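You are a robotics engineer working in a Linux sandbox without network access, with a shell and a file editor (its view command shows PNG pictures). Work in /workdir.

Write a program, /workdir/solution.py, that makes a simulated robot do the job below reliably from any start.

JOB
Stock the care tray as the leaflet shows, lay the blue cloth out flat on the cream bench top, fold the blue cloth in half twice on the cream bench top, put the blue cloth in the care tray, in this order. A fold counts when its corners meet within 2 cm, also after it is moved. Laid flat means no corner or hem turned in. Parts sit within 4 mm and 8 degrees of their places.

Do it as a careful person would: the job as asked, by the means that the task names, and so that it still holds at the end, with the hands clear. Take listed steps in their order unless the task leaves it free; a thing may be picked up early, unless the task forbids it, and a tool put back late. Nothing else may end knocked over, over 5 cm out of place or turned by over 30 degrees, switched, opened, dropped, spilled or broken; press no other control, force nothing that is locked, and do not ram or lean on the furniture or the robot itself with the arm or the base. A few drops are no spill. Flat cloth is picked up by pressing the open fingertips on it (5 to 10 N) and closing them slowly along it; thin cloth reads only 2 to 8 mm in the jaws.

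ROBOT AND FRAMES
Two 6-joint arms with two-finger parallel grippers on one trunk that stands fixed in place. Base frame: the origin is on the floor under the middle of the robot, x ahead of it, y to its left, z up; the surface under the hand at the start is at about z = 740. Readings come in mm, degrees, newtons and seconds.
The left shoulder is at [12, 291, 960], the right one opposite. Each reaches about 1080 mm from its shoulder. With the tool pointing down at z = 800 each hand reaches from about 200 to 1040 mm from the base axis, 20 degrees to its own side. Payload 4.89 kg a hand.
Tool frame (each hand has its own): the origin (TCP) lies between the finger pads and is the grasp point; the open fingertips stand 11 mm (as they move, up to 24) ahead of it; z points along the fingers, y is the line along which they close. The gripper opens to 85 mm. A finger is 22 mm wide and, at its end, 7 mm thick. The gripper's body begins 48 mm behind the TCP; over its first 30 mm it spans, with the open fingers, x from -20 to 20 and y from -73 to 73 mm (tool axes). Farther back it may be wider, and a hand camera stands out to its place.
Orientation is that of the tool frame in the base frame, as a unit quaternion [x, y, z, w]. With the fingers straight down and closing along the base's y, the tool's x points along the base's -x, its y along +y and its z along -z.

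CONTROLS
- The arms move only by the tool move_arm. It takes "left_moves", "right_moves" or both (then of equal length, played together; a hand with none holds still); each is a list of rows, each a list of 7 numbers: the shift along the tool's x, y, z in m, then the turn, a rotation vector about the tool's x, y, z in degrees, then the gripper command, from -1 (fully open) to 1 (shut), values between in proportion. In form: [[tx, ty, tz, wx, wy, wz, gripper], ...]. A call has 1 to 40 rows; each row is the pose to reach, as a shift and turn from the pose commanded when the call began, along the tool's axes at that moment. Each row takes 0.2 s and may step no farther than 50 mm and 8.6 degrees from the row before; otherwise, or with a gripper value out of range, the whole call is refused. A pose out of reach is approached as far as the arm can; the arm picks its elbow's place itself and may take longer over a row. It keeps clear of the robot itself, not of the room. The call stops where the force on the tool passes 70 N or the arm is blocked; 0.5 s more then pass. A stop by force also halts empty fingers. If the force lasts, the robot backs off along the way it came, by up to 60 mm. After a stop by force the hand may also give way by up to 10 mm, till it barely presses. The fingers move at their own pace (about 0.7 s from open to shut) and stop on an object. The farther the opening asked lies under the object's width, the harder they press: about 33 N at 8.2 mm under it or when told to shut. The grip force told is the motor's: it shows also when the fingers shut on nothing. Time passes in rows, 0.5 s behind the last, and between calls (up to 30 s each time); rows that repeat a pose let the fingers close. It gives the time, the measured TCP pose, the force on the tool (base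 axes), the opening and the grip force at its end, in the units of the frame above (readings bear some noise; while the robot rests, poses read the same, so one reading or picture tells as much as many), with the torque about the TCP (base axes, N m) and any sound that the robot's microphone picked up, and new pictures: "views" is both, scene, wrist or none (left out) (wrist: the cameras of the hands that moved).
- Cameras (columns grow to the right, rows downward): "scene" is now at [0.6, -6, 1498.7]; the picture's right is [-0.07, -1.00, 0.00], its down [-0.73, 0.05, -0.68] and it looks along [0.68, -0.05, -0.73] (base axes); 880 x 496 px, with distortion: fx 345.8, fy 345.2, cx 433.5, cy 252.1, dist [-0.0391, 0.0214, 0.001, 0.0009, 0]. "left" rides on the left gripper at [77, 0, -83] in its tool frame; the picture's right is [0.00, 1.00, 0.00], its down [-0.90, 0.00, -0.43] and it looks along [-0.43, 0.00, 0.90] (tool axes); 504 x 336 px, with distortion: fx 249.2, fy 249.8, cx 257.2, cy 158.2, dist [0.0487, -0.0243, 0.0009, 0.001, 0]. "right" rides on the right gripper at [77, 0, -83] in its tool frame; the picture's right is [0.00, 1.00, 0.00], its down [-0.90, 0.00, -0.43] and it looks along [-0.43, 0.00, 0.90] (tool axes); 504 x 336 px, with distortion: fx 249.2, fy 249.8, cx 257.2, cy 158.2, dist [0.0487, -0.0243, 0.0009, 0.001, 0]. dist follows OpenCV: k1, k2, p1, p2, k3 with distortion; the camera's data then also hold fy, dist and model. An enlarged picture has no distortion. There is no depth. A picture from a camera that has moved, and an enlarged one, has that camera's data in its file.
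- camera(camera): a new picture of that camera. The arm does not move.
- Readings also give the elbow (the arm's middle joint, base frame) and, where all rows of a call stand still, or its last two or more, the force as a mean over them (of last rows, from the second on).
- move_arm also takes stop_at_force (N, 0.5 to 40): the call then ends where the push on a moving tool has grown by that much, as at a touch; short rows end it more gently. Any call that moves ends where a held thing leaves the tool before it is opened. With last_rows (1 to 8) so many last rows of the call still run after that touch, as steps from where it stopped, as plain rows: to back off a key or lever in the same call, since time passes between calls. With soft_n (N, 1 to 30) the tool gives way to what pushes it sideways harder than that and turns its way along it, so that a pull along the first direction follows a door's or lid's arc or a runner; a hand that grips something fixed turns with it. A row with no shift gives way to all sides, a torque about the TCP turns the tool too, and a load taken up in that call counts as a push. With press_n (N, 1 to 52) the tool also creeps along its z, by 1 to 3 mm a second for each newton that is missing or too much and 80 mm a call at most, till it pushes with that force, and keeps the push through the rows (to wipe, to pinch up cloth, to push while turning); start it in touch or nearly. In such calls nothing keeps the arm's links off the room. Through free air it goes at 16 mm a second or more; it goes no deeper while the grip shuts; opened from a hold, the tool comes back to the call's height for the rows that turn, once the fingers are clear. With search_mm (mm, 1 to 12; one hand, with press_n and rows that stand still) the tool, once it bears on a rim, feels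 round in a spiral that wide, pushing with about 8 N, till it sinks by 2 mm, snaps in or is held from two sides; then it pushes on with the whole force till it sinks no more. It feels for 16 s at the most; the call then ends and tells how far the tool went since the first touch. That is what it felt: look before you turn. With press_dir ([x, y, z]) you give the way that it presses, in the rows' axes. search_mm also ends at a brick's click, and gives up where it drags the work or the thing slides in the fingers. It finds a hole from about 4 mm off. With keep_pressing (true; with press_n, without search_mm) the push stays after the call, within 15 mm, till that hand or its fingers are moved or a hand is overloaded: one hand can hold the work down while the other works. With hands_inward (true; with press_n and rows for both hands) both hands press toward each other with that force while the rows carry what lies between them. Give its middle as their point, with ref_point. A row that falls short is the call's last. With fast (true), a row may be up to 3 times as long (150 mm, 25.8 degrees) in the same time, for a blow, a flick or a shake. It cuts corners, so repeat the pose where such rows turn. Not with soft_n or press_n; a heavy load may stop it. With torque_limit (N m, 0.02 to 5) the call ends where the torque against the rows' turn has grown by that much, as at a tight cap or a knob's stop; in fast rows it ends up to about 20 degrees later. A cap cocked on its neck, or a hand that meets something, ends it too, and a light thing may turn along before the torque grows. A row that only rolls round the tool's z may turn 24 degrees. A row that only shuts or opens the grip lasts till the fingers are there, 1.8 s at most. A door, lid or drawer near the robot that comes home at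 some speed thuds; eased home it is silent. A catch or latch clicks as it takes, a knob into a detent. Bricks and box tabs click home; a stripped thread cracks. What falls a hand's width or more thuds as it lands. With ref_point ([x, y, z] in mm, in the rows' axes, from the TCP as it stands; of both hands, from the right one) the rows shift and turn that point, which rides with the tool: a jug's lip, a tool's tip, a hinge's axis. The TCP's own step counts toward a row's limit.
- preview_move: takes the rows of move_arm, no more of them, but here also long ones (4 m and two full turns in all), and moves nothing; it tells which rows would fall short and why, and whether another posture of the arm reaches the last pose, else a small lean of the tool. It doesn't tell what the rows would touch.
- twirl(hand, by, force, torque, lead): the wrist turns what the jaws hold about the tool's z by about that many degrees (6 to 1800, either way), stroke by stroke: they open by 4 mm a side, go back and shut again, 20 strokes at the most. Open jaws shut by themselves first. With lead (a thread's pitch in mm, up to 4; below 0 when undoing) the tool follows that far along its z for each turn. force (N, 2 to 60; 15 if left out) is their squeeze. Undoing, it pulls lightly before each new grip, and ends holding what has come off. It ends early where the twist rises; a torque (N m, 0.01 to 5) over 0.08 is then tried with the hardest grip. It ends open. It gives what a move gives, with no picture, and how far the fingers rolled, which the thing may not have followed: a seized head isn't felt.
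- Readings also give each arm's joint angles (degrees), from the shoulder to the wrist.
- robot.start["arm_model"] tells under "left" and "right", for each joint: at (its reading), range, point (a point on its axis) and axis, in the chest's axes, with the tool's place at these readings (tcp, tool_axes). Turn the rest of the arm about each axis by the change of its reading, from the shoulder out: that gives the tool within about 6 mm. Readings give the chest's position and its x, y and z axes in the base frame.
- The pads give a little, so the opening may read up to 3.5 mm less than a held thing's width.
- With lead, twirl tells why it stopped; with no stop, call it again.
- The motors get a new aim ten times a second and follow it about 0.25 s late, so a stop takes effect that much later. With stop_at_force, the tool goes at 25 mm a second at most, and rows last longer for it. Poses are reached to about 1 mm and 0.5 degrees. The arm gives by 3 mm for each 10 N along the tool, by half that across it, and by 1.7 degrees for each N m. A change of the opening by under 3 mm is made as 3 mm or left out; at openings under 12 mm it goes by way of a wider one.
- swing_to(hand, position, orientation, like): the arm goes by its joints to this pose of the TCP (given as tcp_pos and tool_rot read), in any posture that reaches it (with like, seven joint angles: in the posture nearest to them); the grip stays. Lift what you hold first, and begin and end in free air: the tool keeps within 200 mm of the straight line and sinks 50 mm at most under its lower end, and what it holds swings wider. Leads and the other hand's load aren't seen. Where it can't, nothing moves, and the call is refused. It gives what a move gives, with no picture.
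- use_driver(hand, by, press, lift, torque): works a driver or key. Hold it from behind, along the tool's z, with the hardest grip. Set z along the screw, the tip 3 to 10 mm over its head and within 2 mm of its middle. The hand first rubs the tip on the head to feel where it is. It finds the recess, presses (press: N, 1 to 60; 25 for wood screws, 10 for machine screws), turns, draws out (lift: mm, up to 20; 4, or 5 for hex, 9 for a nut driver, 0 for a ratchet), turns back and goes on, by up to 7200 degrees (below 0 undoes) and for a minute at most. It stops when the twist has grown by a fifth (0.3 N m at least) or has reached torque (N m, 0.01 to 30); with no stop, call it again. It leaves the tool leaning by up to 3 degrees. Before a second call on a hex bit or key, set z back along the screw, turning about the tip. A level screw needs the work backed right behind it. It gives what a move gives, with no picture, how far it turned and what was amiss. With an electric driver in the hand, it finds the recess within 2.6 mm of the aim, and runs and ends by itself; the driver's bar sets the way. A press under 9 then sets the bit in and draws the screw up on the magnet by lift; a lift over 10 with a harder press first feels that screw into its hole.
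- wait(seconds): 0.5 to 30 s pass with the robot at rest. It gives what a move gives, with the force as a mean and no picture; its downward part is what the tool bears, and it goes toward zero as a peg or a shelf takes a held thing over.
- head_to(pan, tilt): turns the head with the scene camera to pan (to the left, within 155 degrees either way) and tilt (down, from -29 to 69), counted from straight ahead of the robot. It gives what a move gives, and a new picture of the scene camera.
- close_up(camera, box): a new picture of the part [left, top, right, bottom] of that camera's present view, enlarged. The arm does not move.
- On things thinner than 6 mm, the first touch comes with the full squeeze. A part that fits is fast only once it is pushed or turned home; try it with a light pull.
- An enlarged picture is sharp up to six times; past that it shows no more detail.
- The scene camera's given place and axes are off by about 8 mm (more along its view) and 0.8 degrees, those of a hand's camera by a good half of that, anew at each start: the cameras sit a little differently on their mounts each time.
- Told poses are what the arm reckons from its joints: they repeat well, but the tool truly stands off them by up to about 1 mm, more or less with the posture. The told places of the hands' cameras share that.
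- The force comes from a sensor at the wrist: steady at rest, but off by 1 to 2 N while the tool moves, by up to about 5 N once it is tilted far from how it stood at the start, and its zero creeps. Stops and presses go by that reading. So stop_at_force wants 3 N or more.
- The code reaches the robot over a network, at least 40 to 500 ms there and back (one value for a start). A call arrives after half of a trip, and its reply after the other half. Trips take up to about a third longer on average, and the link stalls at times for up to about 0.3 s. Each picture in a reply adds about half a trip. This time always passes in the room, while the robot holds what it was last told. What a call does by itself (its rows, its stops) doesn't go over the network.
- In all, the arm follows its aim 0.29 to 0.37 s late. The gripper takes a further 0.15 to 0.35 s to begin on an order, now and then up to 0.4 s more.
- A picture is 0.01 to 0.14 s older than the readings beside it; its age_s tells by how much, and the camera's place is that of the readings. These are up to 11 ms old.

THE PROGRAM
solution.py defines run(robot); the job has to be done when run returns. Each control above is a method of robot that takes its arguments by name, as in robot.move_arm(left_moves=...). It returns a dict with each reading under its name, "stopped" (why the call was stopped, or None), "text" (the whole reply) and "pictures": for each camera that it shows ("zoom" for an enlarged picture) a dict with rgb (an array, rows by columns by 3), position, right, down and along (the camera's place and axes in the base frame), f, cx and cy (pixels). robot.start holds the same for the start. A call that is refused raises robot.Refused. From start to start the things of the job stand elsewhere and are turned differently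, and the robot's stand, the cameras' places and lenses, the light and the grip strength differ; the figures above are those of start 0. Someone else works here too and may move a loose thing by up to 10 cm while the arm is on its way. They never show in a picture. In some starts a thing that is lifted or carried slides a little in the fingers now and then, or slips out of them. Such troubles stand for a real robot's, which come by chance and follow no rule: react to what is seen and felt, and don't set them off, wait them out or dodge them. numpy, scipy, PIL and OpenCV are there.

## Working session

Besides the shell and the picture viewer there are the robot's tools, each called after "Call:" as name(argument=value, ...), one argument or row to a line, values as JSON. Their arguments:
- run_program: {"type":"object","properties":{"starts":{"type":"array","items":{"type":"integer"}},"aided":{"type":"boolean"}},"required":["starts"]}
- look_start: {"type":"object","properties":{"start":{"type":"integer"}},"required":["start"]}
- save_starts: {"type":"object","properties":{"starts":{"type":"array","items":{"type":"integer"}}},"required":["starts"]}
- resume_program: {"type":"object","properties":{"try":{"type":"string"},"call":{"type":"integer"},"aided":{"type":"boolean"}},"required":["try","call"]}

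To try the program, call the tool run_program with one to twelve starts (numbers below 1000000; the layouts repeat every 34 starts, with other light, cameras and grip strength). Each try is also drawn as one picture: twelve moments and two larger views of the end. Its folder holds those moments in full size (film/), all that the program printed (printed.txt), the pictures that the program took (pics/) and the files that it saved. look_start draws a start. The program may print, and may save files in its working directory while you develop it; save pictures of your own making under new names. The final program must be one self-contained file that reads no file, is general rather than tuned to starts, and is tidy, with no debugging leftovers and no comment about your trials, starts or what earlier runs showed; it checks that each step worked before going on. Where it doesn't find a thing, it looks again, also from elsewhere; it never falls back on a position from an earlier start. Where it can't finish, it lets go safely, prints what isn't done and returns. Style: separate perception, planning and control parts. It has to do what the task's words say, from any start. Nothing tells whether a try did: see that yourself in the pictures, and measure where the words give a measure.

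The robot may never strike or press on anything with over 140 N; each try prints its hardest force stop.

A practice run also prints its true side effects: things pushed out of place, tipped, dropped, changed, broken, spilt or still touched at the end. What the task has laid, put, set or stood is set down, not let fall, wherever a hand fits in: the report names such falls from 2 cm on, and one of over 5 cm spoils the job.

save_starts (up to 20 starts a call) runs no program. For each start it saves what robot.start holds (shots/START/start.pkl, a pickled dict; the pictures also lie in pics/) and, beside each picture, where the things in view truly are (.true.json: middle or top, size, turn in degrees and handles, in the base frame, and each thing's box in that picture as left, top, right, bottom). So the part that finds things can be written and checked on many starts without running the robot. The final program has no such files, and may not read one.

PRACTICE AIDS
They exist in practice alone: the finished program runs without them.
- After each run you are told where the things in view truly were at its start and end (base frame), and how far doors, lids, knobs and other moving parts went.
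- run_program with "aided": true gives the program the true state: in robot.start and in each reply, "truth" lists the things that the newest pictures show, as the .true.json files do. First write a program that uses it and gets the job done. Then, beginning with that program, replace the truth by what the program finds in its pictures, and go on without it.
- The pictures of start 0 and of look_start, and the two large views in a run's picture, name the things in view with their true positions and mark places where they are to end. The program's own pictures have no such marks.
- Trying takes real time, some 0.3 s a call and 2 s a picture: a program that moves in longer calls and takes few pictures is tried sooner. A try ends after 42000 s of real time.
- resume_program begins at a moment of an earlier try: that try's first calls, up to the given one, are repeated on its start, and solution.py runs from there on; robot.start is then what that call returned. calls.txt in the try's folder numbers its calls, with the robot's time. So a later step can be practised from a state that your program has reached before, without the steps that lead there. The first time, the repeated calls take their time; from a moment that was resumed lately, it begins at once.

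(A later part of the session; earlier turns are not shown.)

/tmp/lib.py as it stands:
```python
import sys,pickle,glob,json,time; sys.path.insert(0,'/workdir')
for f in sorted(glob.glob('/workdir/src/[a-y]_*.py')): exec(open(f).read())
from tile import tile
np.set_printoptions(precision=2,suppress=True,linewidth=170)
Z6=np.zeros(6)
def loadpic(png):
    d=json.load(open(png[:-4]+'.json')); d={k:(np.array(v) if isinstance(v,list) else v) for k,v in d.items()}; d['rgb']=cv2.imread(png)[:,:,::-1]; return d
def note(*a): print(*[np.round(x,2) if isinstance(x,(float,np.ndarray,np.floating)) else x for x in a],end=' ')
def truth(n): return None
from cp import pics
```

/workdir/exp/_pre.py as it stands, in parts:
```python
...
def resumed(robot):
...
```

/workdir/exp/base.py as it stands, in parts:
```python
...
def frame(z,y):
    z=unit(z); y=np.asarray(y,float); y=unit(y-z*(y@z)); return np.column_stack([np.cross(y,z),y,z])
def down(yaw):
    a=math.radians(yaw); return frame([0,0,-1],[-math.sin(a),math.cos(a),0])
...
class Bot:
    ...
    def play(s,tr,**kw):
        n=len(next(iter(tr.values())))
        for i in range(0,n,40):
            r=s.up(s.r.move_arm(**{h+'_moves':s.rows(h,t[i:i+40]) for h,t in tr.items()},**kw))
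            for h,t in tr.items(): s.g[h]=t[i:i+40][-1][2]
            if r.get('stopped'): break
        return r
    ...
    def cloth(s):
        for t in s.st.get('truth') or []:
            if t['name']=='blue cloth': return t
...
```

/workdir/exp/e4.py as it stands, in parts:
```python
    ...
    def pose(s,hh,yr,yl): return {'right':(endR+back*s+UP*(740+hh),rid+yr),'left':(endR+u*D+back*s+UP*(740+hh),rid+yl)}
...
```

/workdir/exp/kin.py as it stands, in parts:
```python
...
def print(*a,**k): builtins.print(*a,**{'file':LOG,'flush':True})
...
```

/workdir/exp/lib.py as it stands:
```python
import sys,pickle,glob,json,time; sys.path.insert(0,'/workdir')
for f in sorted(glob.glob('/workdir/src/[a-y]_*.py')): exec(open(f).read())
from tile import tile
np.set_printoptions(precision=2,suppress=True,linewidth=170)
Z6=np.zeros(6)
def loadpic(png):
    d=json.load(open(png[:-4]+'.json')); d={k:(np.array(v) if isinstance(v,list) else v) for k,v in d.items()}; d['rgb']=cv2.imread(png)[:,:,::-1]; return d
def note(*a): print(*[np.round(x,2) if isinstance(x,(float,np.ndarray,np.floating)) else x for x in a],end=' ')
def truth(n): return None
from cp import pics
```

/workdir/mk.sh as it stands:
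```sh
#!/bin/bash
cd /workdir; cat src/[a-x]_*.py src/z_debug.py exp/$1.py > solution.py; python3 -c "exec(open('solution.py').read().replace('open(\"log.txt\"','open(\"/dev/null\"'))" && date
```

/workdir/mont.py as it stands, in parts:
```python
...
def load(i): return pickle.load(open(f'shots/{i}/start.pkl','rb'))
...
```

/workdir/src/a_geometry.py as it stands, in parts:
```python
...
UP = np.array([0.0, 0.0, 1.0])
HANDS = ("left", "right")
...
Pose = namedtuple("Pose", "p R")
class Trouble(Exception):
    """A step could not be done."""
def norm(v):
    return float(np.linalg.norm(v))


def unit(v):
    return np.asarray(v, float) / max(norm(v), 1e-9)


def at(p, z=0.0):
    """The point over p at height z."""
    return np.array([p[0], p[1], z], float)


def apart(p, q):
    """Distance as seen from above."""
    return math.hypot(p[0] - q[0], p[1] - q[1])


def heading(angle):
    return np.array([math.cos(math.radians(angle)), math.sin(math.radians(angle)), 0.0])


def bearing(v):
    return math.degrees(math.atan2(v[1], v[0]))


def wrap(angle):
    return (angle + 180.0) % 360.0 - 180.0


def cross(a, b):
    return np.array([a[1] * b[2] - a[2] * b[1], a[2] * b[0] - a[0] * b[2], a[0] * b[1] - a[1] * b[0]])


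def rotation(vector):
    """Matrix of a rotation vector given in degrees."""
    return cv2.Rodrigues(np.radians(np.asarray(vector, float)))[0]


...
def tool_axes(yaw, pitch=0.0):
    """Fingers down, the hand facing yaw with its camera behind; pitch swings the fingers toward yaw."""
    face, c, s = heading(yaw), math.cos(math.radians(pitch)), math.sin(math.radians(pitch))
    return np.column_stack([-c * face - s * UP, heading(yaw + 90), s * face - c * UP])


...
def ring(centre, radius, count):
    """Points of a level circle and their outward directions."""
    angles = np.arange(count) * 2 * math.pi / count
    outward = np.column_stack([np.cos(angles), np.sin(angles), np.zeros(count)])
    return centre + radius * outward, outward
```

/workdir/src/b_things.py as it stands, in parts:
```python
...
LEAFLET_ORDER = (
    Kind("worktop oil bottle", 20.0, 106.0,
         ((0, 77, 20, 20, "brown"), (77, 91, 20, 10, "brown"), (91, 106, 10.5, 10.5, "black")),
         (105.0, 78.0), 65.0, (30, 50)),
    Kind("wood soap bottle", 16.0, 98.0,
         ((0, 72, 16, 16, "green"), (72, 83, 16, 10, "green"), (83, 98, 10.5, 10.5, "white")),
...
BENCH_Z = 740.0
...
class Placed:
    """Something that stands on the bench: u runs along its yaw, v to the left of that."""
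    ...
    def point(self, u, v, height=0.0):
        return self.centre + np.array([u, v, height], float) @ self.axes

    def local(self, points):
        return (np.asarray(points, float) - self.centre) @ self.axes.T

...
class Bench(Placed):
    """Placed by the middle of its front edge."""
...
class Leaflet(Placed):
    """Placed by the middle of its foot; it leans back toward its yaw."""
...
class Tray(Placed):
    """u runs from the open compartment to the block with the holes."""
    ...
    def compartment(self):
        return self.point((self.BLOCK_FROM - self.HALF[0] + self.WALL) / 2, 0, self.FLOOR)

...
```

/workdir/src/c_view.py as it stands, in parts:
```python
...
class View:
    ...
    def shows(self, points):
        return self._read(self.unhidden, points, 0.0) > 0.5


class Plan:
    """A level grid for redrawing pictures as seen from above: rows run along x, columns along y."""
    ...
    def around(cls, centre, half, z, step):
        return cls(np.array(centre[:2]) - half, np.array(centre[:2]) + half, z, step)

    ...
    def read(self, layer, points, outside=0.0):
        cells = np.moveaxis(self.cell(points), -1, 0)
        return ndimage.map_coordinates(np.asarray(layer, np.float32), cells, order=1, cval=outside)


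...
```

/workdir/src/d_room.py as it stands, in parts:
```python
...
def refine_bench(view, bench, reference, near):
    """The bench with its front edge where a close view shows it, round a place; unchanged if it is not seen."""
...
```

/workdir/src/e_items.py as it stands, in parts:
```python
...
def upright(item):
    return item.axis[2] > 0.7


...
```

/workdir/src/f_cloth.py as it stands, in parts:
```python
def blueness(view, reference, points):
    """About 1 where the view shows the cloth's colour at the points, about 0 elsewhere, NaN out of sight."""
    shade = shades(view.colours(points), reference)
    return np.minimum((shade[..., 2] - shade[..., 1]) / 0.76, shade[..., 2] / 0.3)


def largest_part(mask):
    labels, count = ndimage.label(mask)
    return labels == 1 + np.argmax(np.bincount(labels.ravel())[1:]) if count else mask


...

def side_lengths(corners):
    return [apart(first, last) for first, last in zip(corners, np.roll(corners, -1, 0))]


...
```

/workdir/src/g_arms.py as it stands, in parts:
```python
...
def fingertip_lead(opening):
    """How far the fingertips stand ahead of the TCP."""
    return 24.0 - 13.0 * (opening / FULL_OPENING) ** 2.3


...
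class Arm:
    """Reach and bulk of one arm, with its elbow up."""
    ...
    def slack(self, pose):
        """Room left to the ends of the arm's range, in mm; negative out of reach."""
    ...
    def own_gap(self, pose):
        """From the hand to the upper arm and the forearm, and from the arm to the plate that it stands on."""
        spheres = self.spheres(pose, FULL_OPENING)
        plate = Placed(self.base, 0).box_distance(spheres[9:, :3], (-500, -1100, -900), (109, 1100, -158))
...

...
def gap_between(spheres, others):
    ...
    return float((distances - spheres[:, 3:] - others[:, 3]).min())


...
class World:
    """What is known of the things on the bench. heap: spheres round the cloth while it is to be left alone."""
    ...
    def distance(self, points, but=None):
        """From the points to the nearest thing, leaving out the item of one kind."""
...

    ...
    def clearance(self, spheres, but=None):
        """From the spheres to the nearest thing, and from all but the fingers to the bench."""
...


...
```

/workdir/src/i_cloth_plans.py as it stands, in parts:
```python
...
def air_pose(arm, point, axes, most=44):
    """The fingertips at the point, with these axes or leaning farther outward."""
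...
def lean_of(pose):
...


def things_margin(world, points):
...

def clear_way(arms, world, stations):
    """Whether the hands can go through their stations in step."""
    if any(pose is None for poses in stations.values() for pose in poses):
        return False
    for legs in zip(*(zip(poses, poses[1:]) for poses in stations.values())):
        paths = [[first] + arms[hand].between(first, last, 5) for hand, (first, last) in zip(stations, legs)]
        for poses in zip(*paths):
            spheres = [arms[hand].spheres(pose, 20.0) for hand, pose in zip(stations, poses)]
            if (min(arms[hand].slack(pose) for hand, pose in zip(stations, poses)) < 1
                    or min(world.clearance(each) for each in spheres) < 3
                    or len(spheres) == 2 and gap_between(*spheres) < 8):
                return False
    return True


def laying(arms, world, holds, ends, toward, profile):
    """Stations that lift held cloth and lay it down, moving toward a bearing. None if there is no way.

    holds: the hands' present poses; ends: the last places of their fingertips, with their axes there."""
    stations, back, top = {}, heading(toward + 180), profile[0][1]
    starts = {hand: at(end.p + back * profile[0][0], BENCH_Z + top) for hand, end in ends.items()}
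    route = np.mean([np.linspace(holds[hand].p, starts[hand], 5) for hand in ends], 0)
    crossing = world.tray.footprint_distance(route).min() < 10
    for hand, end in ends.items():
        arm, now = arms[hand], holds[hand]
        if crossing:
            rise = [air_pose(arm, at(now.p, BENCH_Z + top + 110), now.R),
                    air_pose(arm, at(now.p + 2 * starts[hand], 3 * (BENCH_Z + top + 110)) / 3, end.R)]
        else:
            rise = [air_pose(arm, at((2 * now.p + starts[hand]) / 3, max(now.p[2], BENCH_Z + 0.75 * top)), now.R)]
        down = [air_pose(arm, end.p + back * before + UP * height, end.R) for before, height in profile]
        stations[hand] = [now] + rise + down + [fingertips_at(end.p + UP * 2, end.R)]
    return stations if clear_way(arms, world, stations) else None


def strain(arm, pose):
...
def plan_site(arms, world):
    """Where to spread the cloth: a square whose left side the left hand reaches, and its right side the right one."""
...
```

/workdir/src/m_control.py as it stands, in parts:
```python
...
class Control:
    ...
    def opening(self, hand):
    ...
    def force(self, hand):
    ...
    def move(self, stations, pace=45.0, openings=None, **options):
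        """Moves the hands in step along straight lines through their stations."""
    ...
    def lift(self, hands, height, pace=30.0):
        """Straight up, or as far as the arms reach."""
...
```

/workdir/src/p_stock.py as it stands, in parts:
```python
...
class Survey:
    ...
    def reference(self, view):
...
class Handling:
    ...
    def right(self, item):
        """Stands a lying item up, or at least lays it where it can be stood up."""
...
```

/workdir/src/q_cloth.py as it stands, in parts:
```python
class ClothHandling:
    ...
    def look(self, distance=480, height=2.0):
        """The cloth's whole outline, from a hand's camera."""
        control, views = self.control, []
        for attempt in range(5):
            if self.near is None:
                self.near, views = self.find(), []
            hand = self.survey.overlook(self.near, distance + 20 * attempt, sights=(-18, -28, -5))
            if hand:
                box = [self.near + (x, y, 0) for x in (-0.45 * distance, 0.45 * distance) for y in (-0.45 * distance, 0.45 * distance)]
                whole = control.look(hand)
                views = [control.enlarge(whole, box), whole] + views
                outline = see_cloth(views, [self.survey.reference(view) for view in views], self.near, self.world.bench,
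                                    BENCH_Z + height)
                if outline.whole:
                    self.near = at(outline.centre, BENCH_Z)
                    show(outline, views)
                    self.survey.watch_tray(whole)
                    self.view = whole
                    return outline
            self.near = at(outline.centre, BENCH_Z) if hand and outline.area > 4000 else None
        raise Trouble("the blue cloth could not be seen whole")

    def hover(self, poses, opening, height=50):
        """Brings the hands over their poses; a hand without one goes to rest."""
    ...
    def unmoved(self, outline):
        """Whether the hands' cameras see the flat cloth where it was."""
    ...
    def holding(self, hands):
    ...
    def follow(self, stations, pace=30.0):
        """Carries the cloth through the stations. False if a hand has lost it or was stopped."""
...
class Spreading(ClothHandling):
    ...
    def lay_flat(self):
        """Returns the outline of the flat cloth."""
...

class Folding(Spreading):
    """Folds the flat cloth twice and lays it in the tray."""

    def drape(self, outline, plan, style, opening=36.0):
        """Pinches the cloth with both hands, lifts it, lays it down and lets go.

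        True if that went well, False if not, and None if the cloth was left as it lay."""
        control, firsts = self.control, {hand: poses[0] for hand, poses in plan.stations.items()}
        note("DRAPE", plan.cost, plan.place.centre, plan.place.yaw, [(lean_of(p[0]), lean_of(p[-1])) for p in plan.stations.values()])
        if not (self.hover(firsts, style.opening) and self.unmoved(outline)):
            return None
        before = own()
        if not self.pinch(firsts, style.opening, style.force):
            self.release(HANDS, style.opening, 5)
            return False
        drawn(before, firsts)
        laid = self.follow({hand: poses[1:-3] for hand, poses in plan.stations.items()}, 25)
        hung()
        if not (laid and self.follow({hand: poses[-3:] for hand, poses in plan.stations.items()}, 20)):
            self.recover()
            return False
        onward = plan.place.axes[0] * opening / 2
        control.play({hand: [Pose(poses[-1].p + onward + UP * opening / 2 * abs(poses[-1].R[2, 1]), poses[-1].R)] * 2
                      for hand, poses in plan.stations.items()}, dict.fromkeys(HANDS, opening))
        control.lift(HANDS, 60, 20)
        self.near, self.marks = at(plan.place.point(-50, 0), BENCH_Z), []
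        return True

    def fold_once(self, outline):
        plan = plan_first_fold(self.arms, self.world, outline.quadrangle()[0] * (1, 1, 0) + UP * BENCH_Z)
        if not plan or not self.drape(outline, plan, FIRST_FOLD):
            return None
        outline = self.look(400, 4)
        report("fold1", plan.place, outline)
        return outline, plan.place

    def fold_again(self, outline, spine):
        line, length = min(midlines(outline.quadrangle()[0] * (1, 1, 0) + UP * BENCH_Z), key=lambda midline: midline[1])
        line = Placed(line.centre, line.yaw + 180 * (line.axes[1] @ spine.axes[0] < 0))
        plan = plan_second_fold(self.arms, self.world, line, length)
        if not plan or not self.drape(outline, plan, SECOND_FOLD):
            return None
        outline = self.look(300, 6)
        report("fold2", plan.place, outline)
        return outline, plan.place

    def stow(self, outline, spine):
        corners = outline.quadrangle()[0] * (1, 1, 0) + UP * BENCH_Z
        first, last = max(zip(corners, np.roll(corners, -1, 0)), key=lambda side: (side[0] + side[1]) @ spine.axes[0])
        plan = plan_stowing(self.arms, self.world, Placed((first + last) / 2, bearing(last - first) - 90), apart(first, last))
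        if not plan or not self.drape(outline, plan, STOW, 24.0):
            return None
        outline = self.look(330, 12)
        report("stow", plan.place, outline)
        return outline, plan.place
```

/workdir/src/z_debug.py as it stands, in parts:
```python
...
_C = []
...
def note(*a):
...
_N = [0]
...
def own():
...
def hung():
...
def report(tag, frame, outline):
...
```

View /workdir/v/a.png

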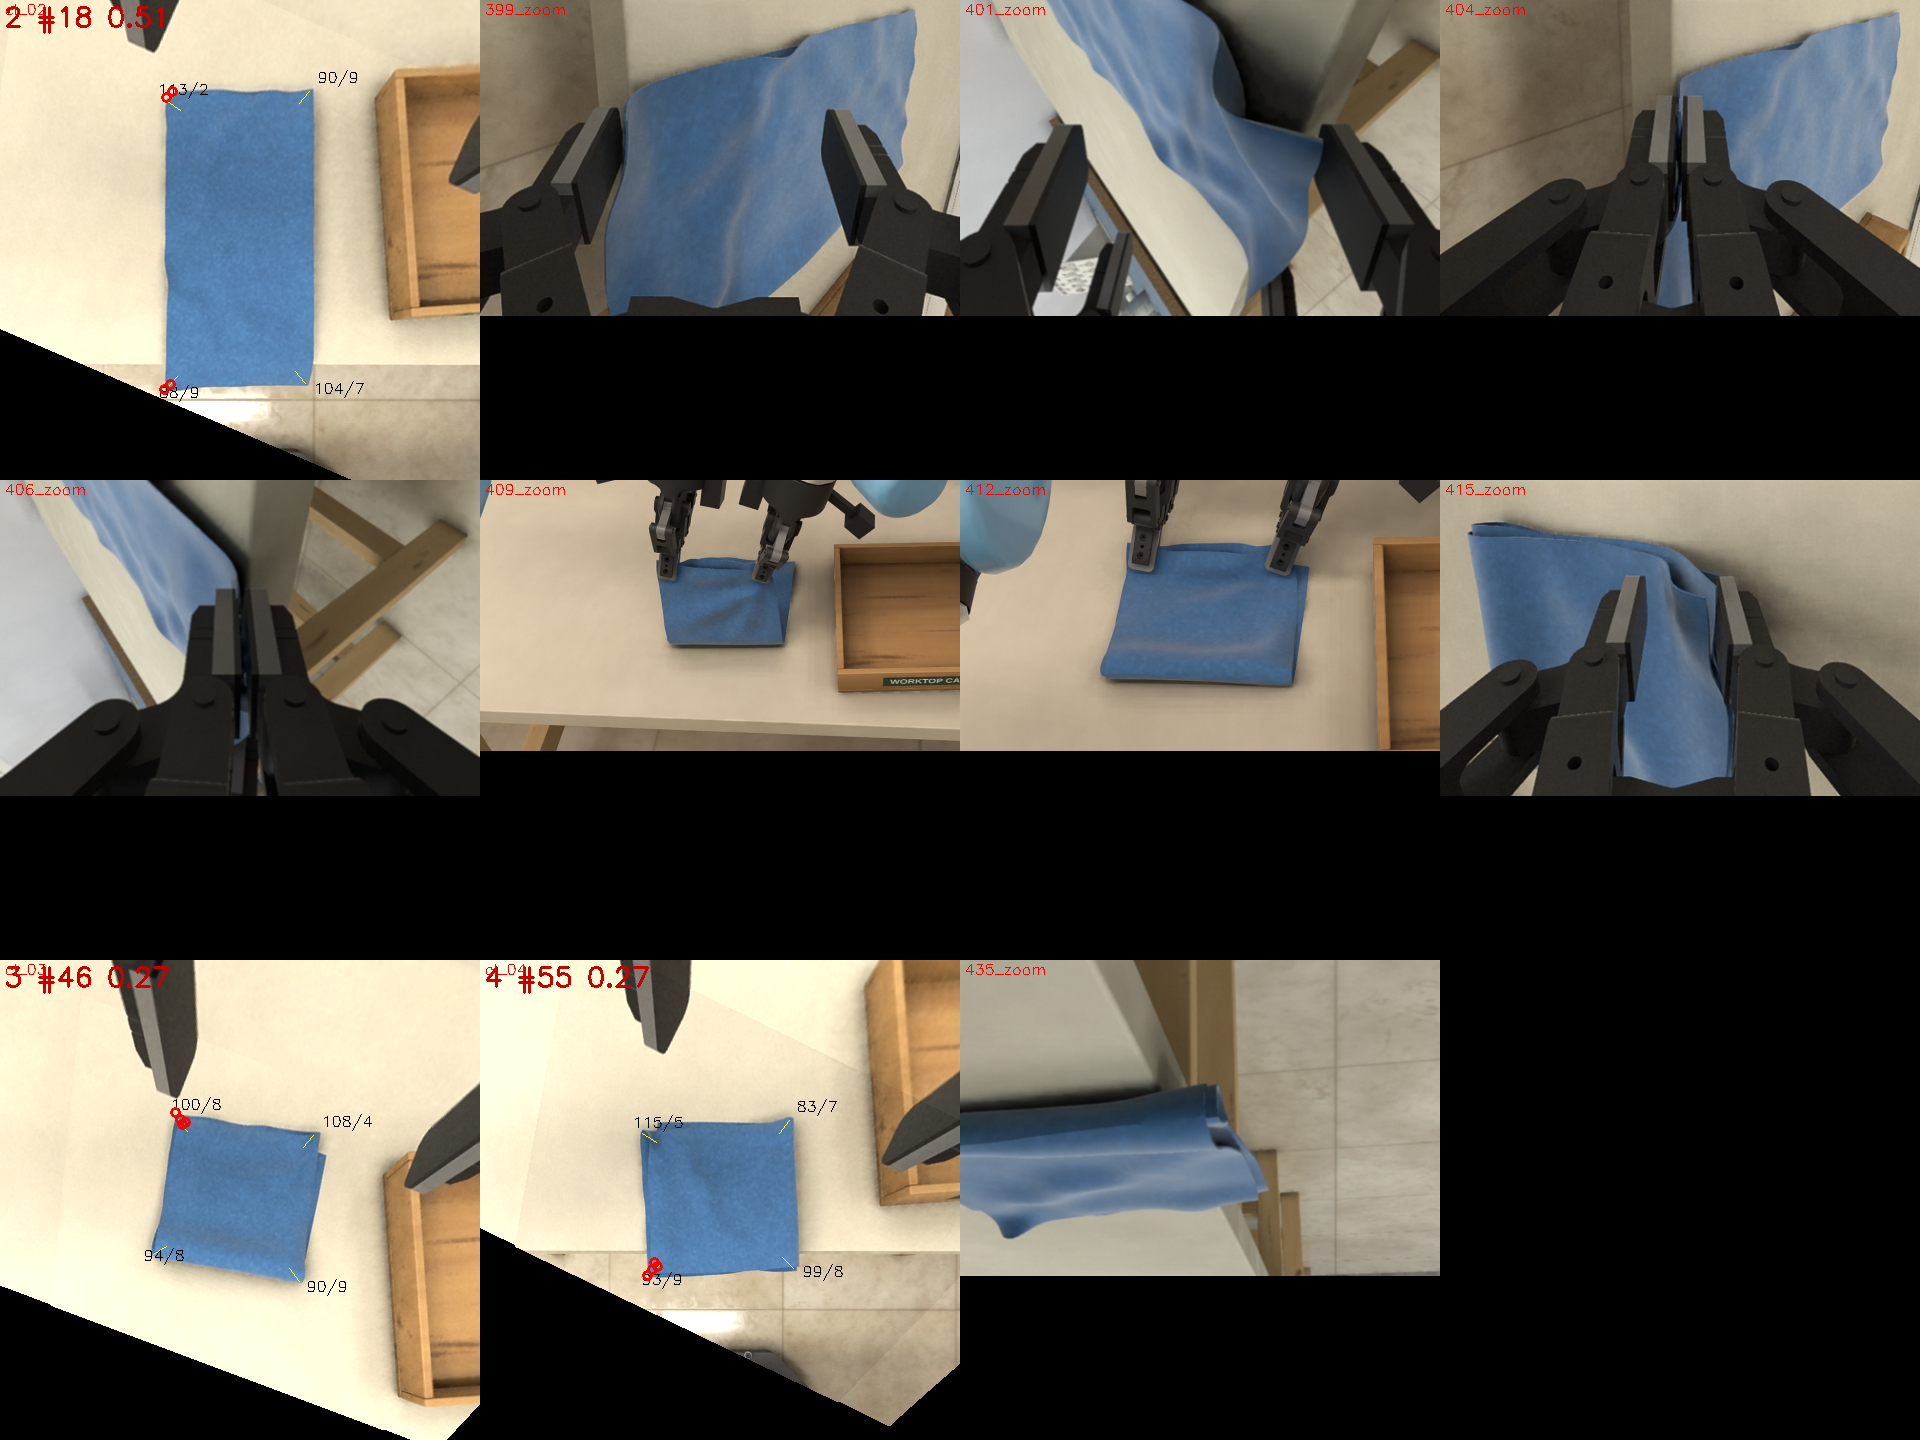

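```bash
cd /workdir && mkdir -p old && cp -r src old/src_midline && rm src/k_edge_plans.py && cat > src/j_fold_plans.py <<'P'


# The cloth is folded from the bench's front edge, where a hem that overhangs can be clasped by its two faces.
OVERHANG, CLASP_DEPTH, CLASP_INSET = 25.0, 22.0, 16.0
CLASP_OPENING, PARTING = 70.0, 26.0

# How a hand clasps a hem: by how much its fingers point aside, on which side its camera is,
# and by how much its fingers point down.
Clasp = namedtuple("Clasp", "skew camera tilt")
# A frame that the fingertips pass, with its u toward the cloth; and how much of its first tilt and of its last one
# the hand has there, counted from upright.
Pass = namedtuple("Pass", "frame first last")
# The poses of the open hand on its way under the hem, of the shut hand with the cloth, and of the hand that has
# let go; or all these by hand.
Clasping = namedtuple("Clasping", "cost coming going leaving")


def clasp_pose(frame, clasp, opening=0.0):
    """The fingertips on the frame's v, with their lowest edge at its height."""
    along, side = heading(frame.yaw + clasp.skew), clasp.camera * heading(frame.yaw + clasp.skew + 90)
    turn, aside = rotation(frame.axes[1] * clasp.tilt), math.sin(math.radians(clasp.skew))
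    tip = frame.point(0, 10 * aside, (opening / 2 + 7) * abs(turn[2, 2]))
    return Pose(tip - turn @ (fingertip_lead(opening) * along + 11 * abs(aside) * frame.axes[0]),
                turn @ np.column_stack([side, cross(along, side), along]))


def scooping(frame, clasp):
    """The open hand comes down before the hem, goes in round it and raises it on the lower finger."""
    onward, _, upward = frame.axes @ rotation(frame.axes[1] * clasp.tilt).T
    sine, cosine, shut = -onward[2], upward[2], clasp_pose(frame, clasp)
    middle = shut.p + shut.R[:, 2] * (fingertip_lead(0) - fingertip_lead(CLASP_OPENING))
    before = -onward * max(0.0, CLASP_DEPTH + 10 - sine * CLASP_OPENING / 2) / cosine
    shifts = (before + UP * 50, before - UP * 6, onward * 1.2 * CLASP_DEPTH * (1 - cosine) - UP * 6,
              upward * (CLASP_OPENING / 2 - 3))
    return ([clasp_pose(Placed(frame.point(70, 0, 150), frame.yaw), clasp._replace(tilt=85))]
            + [Pose(middle + shift, shut.R) for shift in shifts])


def clasp_ways(arm, world, passes, last_tilts, leaving):
    """The ways for one hand to clasp the hem at the first pass and take it through the others."""
    ways = []
    for skew, camera in itertools.product(range(-50, 51, 10), (1, -1)):
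        for tilt in (38, 30, 45, 22, 52):
            clasp = Clasp(skew, camera, tilt)
            coming, shut = scooping(passes[0].frame, clasp), clasp_pose(passes[0].frame, clasp)
            if all(arm.slack(pose) > 3 for pose in coming + [shut]) and min(arm.own_gap(coming[2]), arm.own_gap(shut)) > 0:
                break
        else:
            continue
        for rank, last in enumerate(last_tilts):
            going = [clasp_pose(each.frame, clasp._replace(tilt=90 + each.first * (tilt - 90) + each.last * (last - 90)))
                     for each in passes]
            gone = [clasp_pose(frame, clasp._replace(tilt=last), PARTING) for frame in leaving]
            if (all(arm.slack(pose) > 8 for pose in gone + going[1:])
                    and all(world.clearance(arm.spheres(pose, PARTING)) > 4 for pose in gone + going[:0:-1])):
                ways.append(Clasping(0.05 * (tilt - 34) ** 2 + 0.02 * skew ** 2 + 5 * rank, coming, going, gone))
                break
    return ways


def plan_clasping(arms, world, passes, last_tilts, leaving):
    """The best way for both hands to clasp a hem and take it through their passes, or None.

    leaving: the points that the opened fingertips go through, in the frames of their last passes."""
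    ways = []
    for hand in HANDS:
        end = passes[hand][-1].frame
        ways.append(clasp_ways(arms[hand], world, passes[hand], last_tilts, [Placed(end.point(*point), end.yaw) for point in leaving]))
    for pair in sorted(itertools.product(*ways), key=lambda pair: pair[0].cost + pair[1].cost):
        costs, coming, going, gone = (dict(zip(HANDS, each)) for each in zip(*pair))
        spheres = [arms[hand].spheres(coming[hand][-1], CLASP_OPENING) for hand in HANDS]
        if (gap_between(*spheres) > 12 and min(map(world.clearance, spheres)) > 3
                and clear_way(arms, world, {hand: coming[hand] + going[hand] + gone[hand] for hand in HANDS})):
            return Clasping(sum(costs.values()), coming, going, gone)
    return None


def clasp_places(bench, corners):
    """By hand: the frame of its clasp, and the near and the far corner of its side.

    corners: anticlockwise from the near left one."""
    return {hand: (Placed(bench.point(CLASP_DEPTH - OVERHANG, bench.local(near)[1] - side * CLASP_INSET, 2), bench.yaw), near, far)
            for hand, side, near, far in (("left", 1, corners[0], corners[3]), ("right", -1, corners[1], corners[2]))}


def plan_fold(arms, world, corners):
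    """The best way to lay the near corners on the far ones, or None."""
    passes, yaw = {}, bearing(corners[3] - corners[2]) - 90
    for hand, (start, near, far) in clasp_places(world.bench, corners).items():
        depth, inset, _ = -start.local(near)
        way, turn = Placed(far, yaw).point(-depth, inset, 9) - start.centre, wrap(yaw - start.yaw)
        passes[hand] = [Pass(Placed(start.centre + share * way + UP * height * norm(way), start.yaw + share * turn), first, last)
                        for share, height, first, last in ((0, 0, 1, 0), (0.12, 0.18, 0.6, 0), (0.3, 0.35, 0.2, 0), (0.5, 0.42, 0, 0.5),
                                                           (0.75, 0.26, 0, 1), (0.94, 0.06, 0, 1), (1, 0, 0, 1))]
    return plan_clasping(arms, world, passes, (105, 90, 78), ((PARTING / 2, 0, -1), (46, 0, -1), (46, 0, 40)))


def plan_stowing(arms, world, corners):
    """The best way to lift the folded cloth by its near side and lay it into the compartment, or None."""
    places, tray = clasp_places(world.bench, corners), world.tray
    start = Placed(np.mean([frame.centre for frame, _, _ in places.values()], 0), world.bench.yaw)
    turns = sorted((wrap(tray.yaw + quarter - start.yaw) for quarter in (0, 90, 180, 270)), key=abs)[:3]
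    for turn, aside in itertools.product(turns, (0, 9, -9, 18, -18)):
        end = Placed(Placed(tray.compartment(), start.yaw + turn).point(-56, aside), start.yaw + turn)
        first, last = start.point(95, 0, -2), end.point(112, 0, -Tray.FLOOR)
        crossed = world.distance(np.linspace(first, last, 12) + UP * 120).min() < 70
        over = [(Placed(first + share * (last - first) + UP * (275 if crossed else 200), start.yaw + share * turn), 0, 0)
                for share in np.linspace(0, 1, 2 + int(abs(turn) // 15))]
        frames = ([(Placed(start.point(u, 0, height), start.yaw), share, 0) for u, height, share in ((0, 0, 1), (25, 50, 0.6), (75, 115, 0.1))]
                  + over + [(Placed(end.point(u, 0, height), end.yaw), 0, share)
                            for u, height, share in ((112, 138, 0), (92, 116, 0.2), (52, 88, 0.7), (18, 48, 1), (0, 12, 1))])
        passes = {hand: [Pass(Placed(frame.point(*start.local(places[hand][0].centre)), frame.yaw), *tilts) for frame, *tilts in frames]
                  for hand in HANDS}
        plan = plan_clasping(arms, world, passes, (65, 78, 90), ((-2, 0, -2), (-22, 0, 28), (-22, 0, 70)))
        if plan:
            return plan._replace(cost=plan.cost + abs(aside) + 0.3 * abs(turn))
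    return None


def lane_corners(bench, across, width, length):
    return np.array([bench.point(u - OVERHANG, across + side * width / 2) for u, side in ((0, 1), (0, -1), (length, -1), (length, 1))])


def plan_lanes(arms, world, near, width, length, planner):
    """Places along the front edge where a cloth of this size can overhang for the planner's move, the best first."""
    bench, lanes = world.bench, []
    present, tray = bench.local(near)[1], bench.local(world.tray.centre)[1]
    for across in tray + np.sign(present - tray) * np.arange(0, 700, 12):
        corners = lane_corners(bench, across, width, length)
        margin = things_margin(world, np.linspace(corners, np.roll(corners, 1, 0), 8)).min()
        if len(lanes) == 4 or margin > 150 or bench.inset(corners[2:]).min() < 5:
            break
        plan = margin > 14 and planner(arms, world, corners)
        if plan:
            lanes.append((plan.cost + 0.6 * max(40 - margin, 0), across))
    return [across for _, across in sorted(lanes)]


def pin_ways(arm, world, points, turns):
    """Costs and poses for shut fingertips that go through the points while they turn with the cloth."""
    ways, far = [], int(np.argmax([apart(point, arm.base) for point in points]))
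    for aside, pitch in itertools.product((0, 45, -45, 90, -90), (0, 10, 20, 30)):
        yaw = bearing(points[far] - arm.base) + aside - turns[far]
        poses = [air_pose(arm, point, tool_axes(yaw + turn, pitch), 12) for point, turn in zip(points, turns)]
        if all(poses):
            ways.append((max(strain(arm, pose) for pose in poses) + abs(lean_of(poses[-1]) - lean_of(poses[0])), poses))
    return ways


def plan_shift(arms, world, corners, across):
    """Stations for two fingertips that pin the cloth and slide it till its first side overhangs, with their cost."""
    hem = Placed((corners[0] + corners[1]) / 2, bearing(corners[0] - corners[1]) - 90)
    first, turn = Placed(corners.mean(0), hem.yaw), wrap(world.bench.yaw - hem.yaw)
    way = Placed(world.bench.point(-OVERHANG, across), world.bench.yaw).point(*hem.local(first.centre)) - first.centre
    shares, shape = np.linspace(0, 1, 2 + int(abs(turn) // 10)), first.local(corners)
    pins = shape + ((42, -22, 0), (42, 22, 0), (-26, 26, 0), (-26, -26, 0))
    away = unit(at(first.centre - world.tray.centre))
    for detour in (0, 25, 50, 80):
        frames = [Placed(first.centre + share * way + away * detour * math.sin(math.pi * share), first.yaw + share * turn)
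                  for share in shares]
        if all(things_margin(world, frame.centre + shape @ frame.axes).min() > 12 for frame in frames[1:-1]):
            break
    options = []
    for cost, pair in ((2 * abs(turn), (0, 1)), (20 + 10 * (turn < 0), (1, 3)), (20 + 10 * (turn > 0), (0, 2))):
        for order in (pair, pair[::-1]):
            ways = [pin_ways(arms[hand], world, [frame.point(*pins[i]) for frame in frames], shares * turn)
                    for hand, i in zip(HANDS, order)]
            options += [(cost + left[0] + right[0], {"left": left[1], "right": right[1]}) for left, right in itertools.product(*ways)]
    return next((option for option in sorted(options, key=lambda option: option[0]) if clear_way(arms, world, option[1])), None)
P
python3 - <<'P'
p='src/i_cloth_plans.py'; s=open(p).read()
old=s[s.index('def clear_way'):s.index('def laying')]
new='''def clear_way(arms, world, stations):
    """Whether the hands can go through their stations in step."""
    def clear(poses):
        spheres = [arms[hand].spheres(pose, 20.0) for hand, pose in zip(stations, poses)]
        return ((len(spheres) == 1 or gap_between(*spheres) > 8) and min(map(world.clearance, spheres)) > 3
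                and min(arms[hand].slack(pose) for hand, pose in zip(stations, poses)) > 1)

    def between(hand):
        return (pose for leg in zip(stations[hand], stations[hand][1:]) for pose in arms[hand].between(*leg, 5)[:-1])

    return (all(map(all, stations.values())) and all(map(clear, zip(*stations.values())))
            and all(map(clear, zip(*map(between, stations)))))


'''
open(p,'w').write(s.replace(old,new))
P
cat > exp/t_plan.py <<'P'
exec(open('/workdir/exp/lib.py').read()); note=lambda *a: None
from multiprocessing import Pool
WS=pickle.load(open('exp/worlds.pkl','rb')); st=pickle.load(open('shots/0/start.pkl','rb')); arms={h:Arm(h,st) for h in HANDS}
SEED=int(sys.argv[1])
def world(s):
    w=World(); W=WS[s]; w.bench,w.tray,w.leaflet,site=Bench(*W[0]),Tray(*W[1]),Leaflet(*W[2]),Placed(*W[3]); w.stocked=list(LEAFLET_ORDER)
    if SEED:
        rng=np.random.default_rng(SEED*100+s)
        while True:
            t=Tray(w.tray.centre+heading(rng.uniform(0,360))*rng.uniform(50,100),w.tray.yaw+rng.uniform(-10,10))
            C=np.array([t.point(u,v,20) for u in(-155,155) for v in(-112,112)])
            if w.bench.inset(C).min()>5 and w.leaflet.distance(C).min()>5: break
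        w.tray=t; site=plan_site(arms,w)
    return w,site
def one(s):
    w,site=world(s); b=w.bench; txt='%2d'%s
    if not site: return txt+' NOSITE'
    C=np.array([site.point(u*145,v*145) for u,v in((-1,1),(-1,-1),(1,-1),(1,1))]); way=1 if site.centre[1]>w.tray.centre[1] else -1
    for wd,ln,pl in((290,290,plan_fold),(145,290,plan_fold),(145,145,plan_stowing)):
        t=time.time(); L=plan_lanes(arms,w,C.mean(0),wd,ln,pl); t1=time.time()-t
        if not L: return txt+' | NOLANE'
        t=time.time(); sh=plan_shift(arms,w,C,L[0]); t2=time.time()-t
        C=lane_corners(b,L[0],wd,ln); p=pl(arms,w,C)
        d=' '.join('%.0f/%.0f'%(math.degrees(math.asin(q[0].R[:,2]@b.axes[1])),math.degrees(math.acos(abs(q[0].R[2,1])))) for q in p.going.values())
        txt+=' | n%d m%.0f sh%s c%.0f %s t%.0f+%.0f'%(len(L),things_margin(w,np.linspace(C,np.roll(C,1,0),8)).min(),'%.0f'%sh[0] if sh else 'NONE',p.cost,d,t1,t2)
        C[:2]+=b.axes[0]*145; C=np.roll(C,-way,0)
    return txt
if __name__=='__main__':
    print('\n'.join(Pool(2).map(one,[int(a) for a in sys.argv[2:]] or range(34),1)))
P
time python3 exp/t_plan.py 0
```

```text
 0 | n4 m44 sh1 c11 10/45 -10/38 t1+0 | n4 m44 sh23 c14 -10/45 0/45 t1+0 | n4 m43 sh33 c25 -10/45 0/45 t1+0
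 1 | n4 m35 sh16 c9 10/45 -0/38 t1+0 | n4 m48 sh23 c9 -10/45 -0/38 t1+0 | n4 m49 sh33 c19 -10/45 -0/38 t1+0
 2 | n4 m32 sh22 c30 30/45 0/38 t1+0 | n4 m44 sh23 c17 10/45 20/38 t1+0 | n4 m31 sh33 c20 0/45 10/38 t1+0
 3 | n4 m48 sh32 c37 -30/45 10/38 t1+0 | n4 m61 sh33 c70 -50/38 20/38 t1+0 | n4 m53 sh59 c74 -50/45 -0/38 t1+0
 4 | n4 m39 sh22 c27 30/30 10/38 t1+0 | n4 m40 sh23 c22 10/45 20/38 t1+0 | n4 m40 sh33 c33 10/45 20/38 t1+0
 5 | n4 m40 sh22 c25 30/38 0/38 t1+0 | n4 m40 sh23 c17 10/45 20/38 t1+0 | n4 m51 sh33 c28 10/45 20/38 t1+0
 6 | n4 m46 sh22 c9 10/30 0/38 t1+0 | n4 m47 sh23 c9 -10/38 0/38 t1+0 | n4 m47 sh33 c14 -10/38 0/38 t1+0
 7 | n4 m42 sh16 c7 -0/38 -0/38 t1+0 | n4 m43 sh23 c9 -10/38 -0/38 t1+0 | n4 m49 sh33 c15 -10/38 -0/38 t1+0
 8 | n4 m35 sh29 c4 -0/38 10/38 t1+0 | n4 m36 sh23 c4 -0/38 10/38 t1+0 | n4 m48 sh33 c14 -10/38 -0/38 t1+0
 9 | n4 m41 sh22 c11 10/30 10/38 t1+0 | n4 m42 sh23 c9 0/38 10/38 t1+0 | n4 m40 sh33 c15 -10/38 0/38 t1+0
10 | n4 m18 sh22 c30 30/45 0/38 t1+0 | n4 m42 sh24 c17 10/45 20/38 t1+0 | n4 m28 sh33 c25 0/45 10/45 t1+0
11 | n4 m28 sh22 c25 30/38 0/38 t1+0 | n4 m41 sh23 c17 10/45 20/38 t1+0 | n4 m51 sh33 c33 10/45 20/38 t1+0
12 | n4 m44 sh29 c7 -0/38 -0/38 t1+0 | n4 m44 sh23 c9 -10/38 -0/38 t1+0 | n4 m44 sh33 c22 -20/38 -0/38 t1+0
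13 | n4 m47 sh32 c7 0/38 0/38 t1+0 | n4 m47 sh23 c9 -10/38 0/38 t1+0 | n4 m49 sh33 c14 -10/38 0/38 t1+0
14 | n4 m48 sh1 c11 10/45 -10/38 t1+0 | n4 m49 sh23 c14 -10/45 -0/45 t1+0 | n4 m49 sh33 c26 -10/45 -0/45 t1+0
15 | n3 m44 sh1 c30 0/45 -30/45 t1+0 | n4 m57 sh23 c14 -10/45 0/45 t1+0 | n4 m43 sh33 c40 10/38 20/52 t2+0
16 | n4 m42 sh22 c17 20/38 10/38 t1+0 | n4 m43 sh23 c9 0/38 10/38 t1+0 | n4 m43 sh33 c15 -10/38 0/38 t1+0
17 | n4 m49 sh22 c30 30/38 0/38 t1+0 | n4 m38 sh23 c14 0/30 10/38 t1+0 | n4 m38 sh40 c15 0/30 10/38 t1+0
18 | n4 m50 sh22 c41 40/38 10/38 t1+0 | n4 m39 sh23 c27 10/52 20/38 t1+0 | n4 m29 sh33 c34 10/45 20/38 t1+0
19 | n4 m48 sh22 c25 30/30 0/38 t1+0 | n4 m48 sh23 c17 10/45 20/38 t1+0 | n4 m24 sh33 c21 0/45 10/38 t1+0
20 | n4 m44 sh22 c41 40/38 10/38 t1+0 | n4 m44 sh23 c17 10/45 20/38 t1+0 | n4 m40 sh33 c33 10/45 20/38 t1+0
21 | n4 m45 sh32 c7 0/38 0/38 t1+0 | n4 m57 sh23 c11 -10/38 10/38 t1+0 | n4 m49 sh33 c14 -10/38 0/38 t1+0
22 | n4 m45 sh22 c41 40/38 10/38 t1+0 | n4 m22 sh23 c17 10/45 20/38 t1+0 | n4 m45 sh33 c43 10/52 20/38 t14+0
23 | n4 m36 sh22 c9 10/30 0/38 t1+0 | n4 m49 sh23 c9 -10/38 0/38 t1+0 | n4 m49 sh33 c14 -10/38 0/38 t1+0
24 | n4 m47 sh22 c22 30/38 10/38 t1+0 | n4 m47 sh23 c9 0/45 10/38 t1+0 | n4 m50 sh33 c19 0/45 10/38 t1+0
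25 | n4 m39 sh22 c16 10/45 10/38 t1+0 | n4 m39 sh23 c9 0/38 10/38 t1+0 | n4 m51 sh33 c15 -10/38 0/38 t1+0
26 | n4 m34 sh22 c30 30/45 0/45 t1+0 | n4 m47 sh23 c14 0/45 10/45 t1+0 | n4 m50 sh33 c24 0/45 10/45 t1+0
27 | n4 m29 sh29 c22 20/30 10/38 t1+0 | n4 m42 sh33 c14 0/30 10/38 t1+0 | n4 m49 sh56 c23 10/38 20/38 t1+0
28 | n4 m48 sh22 c17 20/38 10/38 t1+0 | n4 m49 sh23 c9 0/38 10/38 t1+0 | n4 m49 sh33 c16 -10/38 0/38 t1+0
29 | n4 m45 sh22 c41 40/38 10/38 t1+0 | n4 m45 sh23 c33 20/45 30/38 t1+0 | n4 m17 sh33 c33 10/45 20/38 t23+0
30 | n4 m47 sh16 c9 10/45 -0/38 t1+0 | n4 m48 sh23 c4 -10/38 -0/38 t1+0 | n4 m49 sh33 c14 -10/38 -0/38 t1+0
31 | n4 m51 sh29 c7 0/38 0/38 t1+0 | n4 m52 sh23 c9 -10/38 0/38 t1+0 | n4 m50 sh33 c15 -10/38 0/38 t1+0
32 | n4 m42 sh22 c27 30/45 10/38 t1+0 | n4 m43 sh23 c9 0/45 10/38 t1+0 | n4 m50 sh33 c20 0/45 10/38 t1+0
33 | n4 m48 sh21 c30 30/45 -0/45 t1+0 | n4 m48 sh23 c14 -0/45 10/45 t1+0 | n4 m49 sh33 c24 -0/45 10/45 t1+0
real	1m37.520s
user	3m8.054s
sys	0m0.153s
```

```bash
cd /workdir && python3 - <<'P'
p='src/q_cloth.py'; s=open(p).read()
s=s[:s.index('class Folding')]+'''class Folding(Spreading):
    """Folds the flat cloth twice and lays it in the tray."""

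    def shift(self, stations):
        """Pins all layers of the cloth under the fingertips and slides it through their stations."""
        control = self.control
        control.move({hand: [Pose(poses[0].p + UP * 6, poses[0].R)] for hand, poses in stations.items()}, 18)
        legs = {hand: list(zip(poses, poses[1:])) for hand, poses in stations.items()}
        longest = max(apart(first.p, last.p) for first, last in itertools.chain(*legs.values()))
        count, paths = min(34 // len(legs["left"]), 2 + int(longest / 7)), {}
        for hand, poses in stations.items():
            path = [poses[0]] * 4 + [pose for leg in legs[hand] for pose in self.arms[hand].between(*leg, count)] + [poses[-1]] * 2
            paths[hand] = [Pose(pose.p + UP * 6, pose.R) for pose in path]
        control.play(paths, press_n=PIN_FORCE)
        control.lift(HANDS, 50, 25)

    def bring_to_edge(self, outline, sides, planner, distance):
        """Slides the cloth till a side that faces one of the bearings overhangs.

        Returns its outline, the planner's move from there, and by how much it was turned."""
        world, lanes, turned = self.world, None, 0.0
        for attempt in range(5):
            choices = [corners_from(outline, side) for side in sides]
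            if attempt and abs(world.bench.local(choices[0][:2])[:, 0] + OVERHANG).max() < 5.5:
                plan = planner(self.arms, world, choices[0])
                if plan:
                    return outline, plan, turned
                lanes = lanes[1:] + lanes[:1]
            lanes = lanes or plan_lanes(self.arms, world, outline.centre, *side_lengths(choices[0])[:2], planner)
            shifts = [(plan_shift(self.arms, world, corners, lanes[0]), side) for corners, side in zip(choices, sides)] if lanes else []
            if not any(shift for shift, _ in shifts):
                raise Trouble("the cloth cannot be slid to the bench's edge")
            (_, stations), side = min((each for each in shifts if each[0]), key=lambda each: each[0][0])
            note("SHIFT", side, _, [(lean_of(p[0]), lean_of(p[-1])) for p in stations.values()])
            if self.hover({hand: poses[0] for hand, poses in stations.items()}, 0.0) and self.unmoved(outline):
                self.shift(stations)
                sides, turned = [world.bench.yaw + 180], turned + wrap(world.bench.yaw + 180 - side)
                self.near = world.bench.point(apart(*choices[0][1:3]) / 2 - OVERHANG, lanes[0])
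            outline = self.look(distance)
            report("shifted", world.bench, outline)
        raise Trouble("the cloth does not stay at the bench's edge")

    def clasp(self, outline, plan):
        """Takes the overhanging hem between the fingers. True if both hands have it."""
        control = self.control
        note("CLASP", plan.cost, self.world.bench.local(corners_from(outline, self.world.bench.yaw + 180))[:, :2].round(), "true", bl())
        if not (self.hover({hand: poses[0] for hand, poses in plan.coming.items()}, CLASP_OPENING, 0) and self.unmoved(outline)):
            return False
        if (control.move({hand: poses[1:2] for hand, poses in plan.coming.items()}, 30)
                or control.move({hand: poses[2:] for hand, poses in plan.coming.items()}, 12)):
            raise Trouble("the hands do not get to the bench's edge")
        control.play({hand: self.arms[hand].between(plan.coming[hand][-1], poses[0], 5) + poses[:1] * 2
                      for hand, poses in plan.going.items()}, dict.fromkeys(HANDS, (50, 34, 18, 0, 0, 0, 0)))
        note("clasped", [(control.opening(h), control.force(h)) for h in HANDS], bl(True))
        return self.holding(HANDS)

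    def let_go(self, plan):
        control = self.control
        control.play({hand: poses[:1] * 2 for hand, poses in plan.leaving.items()}, dict.fromkeys(HANDS, PARTING))
        control.move({hand: poses[1:] for hand, poses in plan.leaving.items()}, 10)

    def fold(self, outline, sides, distance):
        """Folds the cloth in half, from a side that faces one of the bearings."""
        control = self.control
        outline, plan, turned = self.bring_to_edge(outline, sides, plan_fold, distance)
        corners = corners_from(outline, self.world.bench.yaw + 180)
        if not (self.clasp(outline, plan) and self.follow({hand: poses[1:-2] for hand, poses in plan.going.items()}, 22)):
            raise Trouble("lost")
        for hand, corner, side in (("left", corners[3], 1), ("right", corners[2], -1)):
            view = control.look(hand)
            drift = corner_drift(view, self.survey.reference(view), corner, self.world.bench.yaw + 45 * side)
            note("PIC", _N[0], "drift", drift, bl())
            for poses in (plan.going, plan.leaving):
                poses[hand] = [Pose(pose.p + drift, pose.R) for pose in poses[hand]]
        self.follow({hand: poses[-2:] for hand, poses in plan.going.items()}, 14)
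        note("down", bl(True))
        self.let_go(plan)
        self.near = np.average(corners, 0, (1, 1, 3, 3))
        outline = self.look(0.8 * distance)
        report("fold", self.world.bench, outline); note("at", bl())
        return outline, turned

    def stow(self, outline, side):
        outline, plan, _ = self.bring_to_edge(outline, [side], plan_stowing, 300)
        if not (self.clasp(outline, plan) and self.follow({hand: poses[1:-4] for hand, poses in plan.going.items()}, 22)):
            raise Trouble("lost")
        hung()
        self.follow({hand: poses[-4:] for hand, poses in plan.going.items()}, 14)
        hung()
        self.let_go(plan)
        self.near = at(self.world.tray.compartment(), BENCH_Z)
        outline = self.look(330, 10)
        report("stow", self.world.bench, outline)
'''
s=s.replace("                    self.view = whole\n","""                    self.world.bench = refine_bench(whole, self.world.bench, self.survey.reference(whole), self.near)
""")
open(p,'w').write(s)
p='src/f_cloth.py'; s=open(p).read()
s=s.replace('''def side_lengths(''','''def corners_from(outline, side):
    """The outline's corners, beginning with those of the side that faces a bearing."""
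    corners = outline.corners()
    facings = [bearing(last - first) - 90 for first, last in zip(corners, np.roll(corners, -1, 0))]
    return np.roll(corners, -np.argmin(abs(wrap(np.array(facings) - side))), 0)


def side_lengths(''')
s+='''

def corner_drift(view, reference, corner, outward):
    """How far a corner of the cloth, which points toward a bearing, has moved. Nothing if it is not in plain sight."""
    plan = Plan.around(corner, 28, BENCH_Z + 2, 0.5)
    points = plan.points[largest_part(ndimage.binary_opening(np.nan_to_num(blueness(view, reference, plan.points)) > 0.5, iterations=3))]
    if len(points) > 200:
        tip = points[np.argmax(points @ heading(outward))]
        if apart(tip, corner) < 22 and view.shows(ring(tip, 5, 8)[0]).all():
            return at(tip - corner)
    return np.zeros(3)
'''
open(p,'w').write(s)
p='src/z_debug.py'; s=open(p).read()
s+='''PIN_FORCE = 14
def bl(fresh=False):
    if _C[0].state.get("truth") is None: return None
    if fresh: _C[0].look("left")
    o = own(); return None if o is None else _C[0].world.bench.local(o).round()
'''
open(p,'w').write(s)
P
cat > exp/g1.py <<'P'
def run(robot):
    try:
        control, survey = resumed(robot); f = Folding(control, survey)
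        o = f.lay_flat(); b = f.world.bench
        o, _ = f.fold(o, [b.yaw + 150, b.yaw + 210], 480)
        o, turned = f.fold(o, [b.yaw + 90, b.yaw - 90], 400)
        f.stow(o, b.yaw + turned)
    except Exception:
        note(traceback.format_exc())
P
./res.sh g1 046_start10
```

```text
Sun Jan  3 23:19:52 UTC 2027
```

Call:
resume_program(
  try="046_start10",
  call=312,
  aided=true,
)

```text
start 10: the program ran to its end; ended at 557 s after 73 calls; force stops 0; side effects: none; picture: runs/052_start10/film.png
truly, at the start (base frame, mm): care tray middle [647.0, -115.0, 760.0], turned -86.0 degrees; worktop oil bottle middle [798.0, -370.0, 793.0], turned -179.0 degrees; wood soap bottle middle [849.0, -128.0, 789.0], turned 134.0 degrees; beeswax jar middle [635.0, -391.0, 766.0], turned -161.0 degrees; touch-up stick middle [869.0, -188.0, 775.0], turned -147.0 degrees; touch-up pen middle [809.0, -35.0, 776.0], turned -96.0 degrees; blue cloth middle [681.0, 215.0, 757.0], its own corners [[636.0, 325.0, 741.0], [649.0, 232.0, 746.0], [786.0, 138.0, 741.0], [610.0, 160.0, 741.0]], 25% lying open; cream bench top top [880.0, 50.0, 740.0], turned -90.0 degrees; care tray top [644.0, -70.0, 746.0], turned -86.0 degrees
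truly, at the end (base frame, mm): care tray middle [647.0, -115.0, 760.0], turned -86.0 degrees; worktop oil bottle middle [731.0, -214.0, 799.0], turned -87.0 degrees; wood soap bottle middle [680.0, -218.0, 795.0], turned -82.0 degrees; beeswax jar middle [624.0, -222.0, 772.0], turned -84.0 degrees; touch-up stick middle [566.0, -201.0, 781.0], turned -177.0 degrees; touch-up pen middle [569.0, -252.0, 782.0], turned -76.0 degrees; blue cloth middle [560.0, 238.0, 730.0], its own corners [[478.0, 89.0, 667.0], [481.0, 373.0, 665.0], [689.0, 391.0, 744.0], [700.0, 102.0, 741.0]], 77% lying open; cream bench top top [880.0, 50.0, 740.0], turned -90.0 degrees; care tray top [644.0, -70.0, 746.0], turned -86.0 degrees
```

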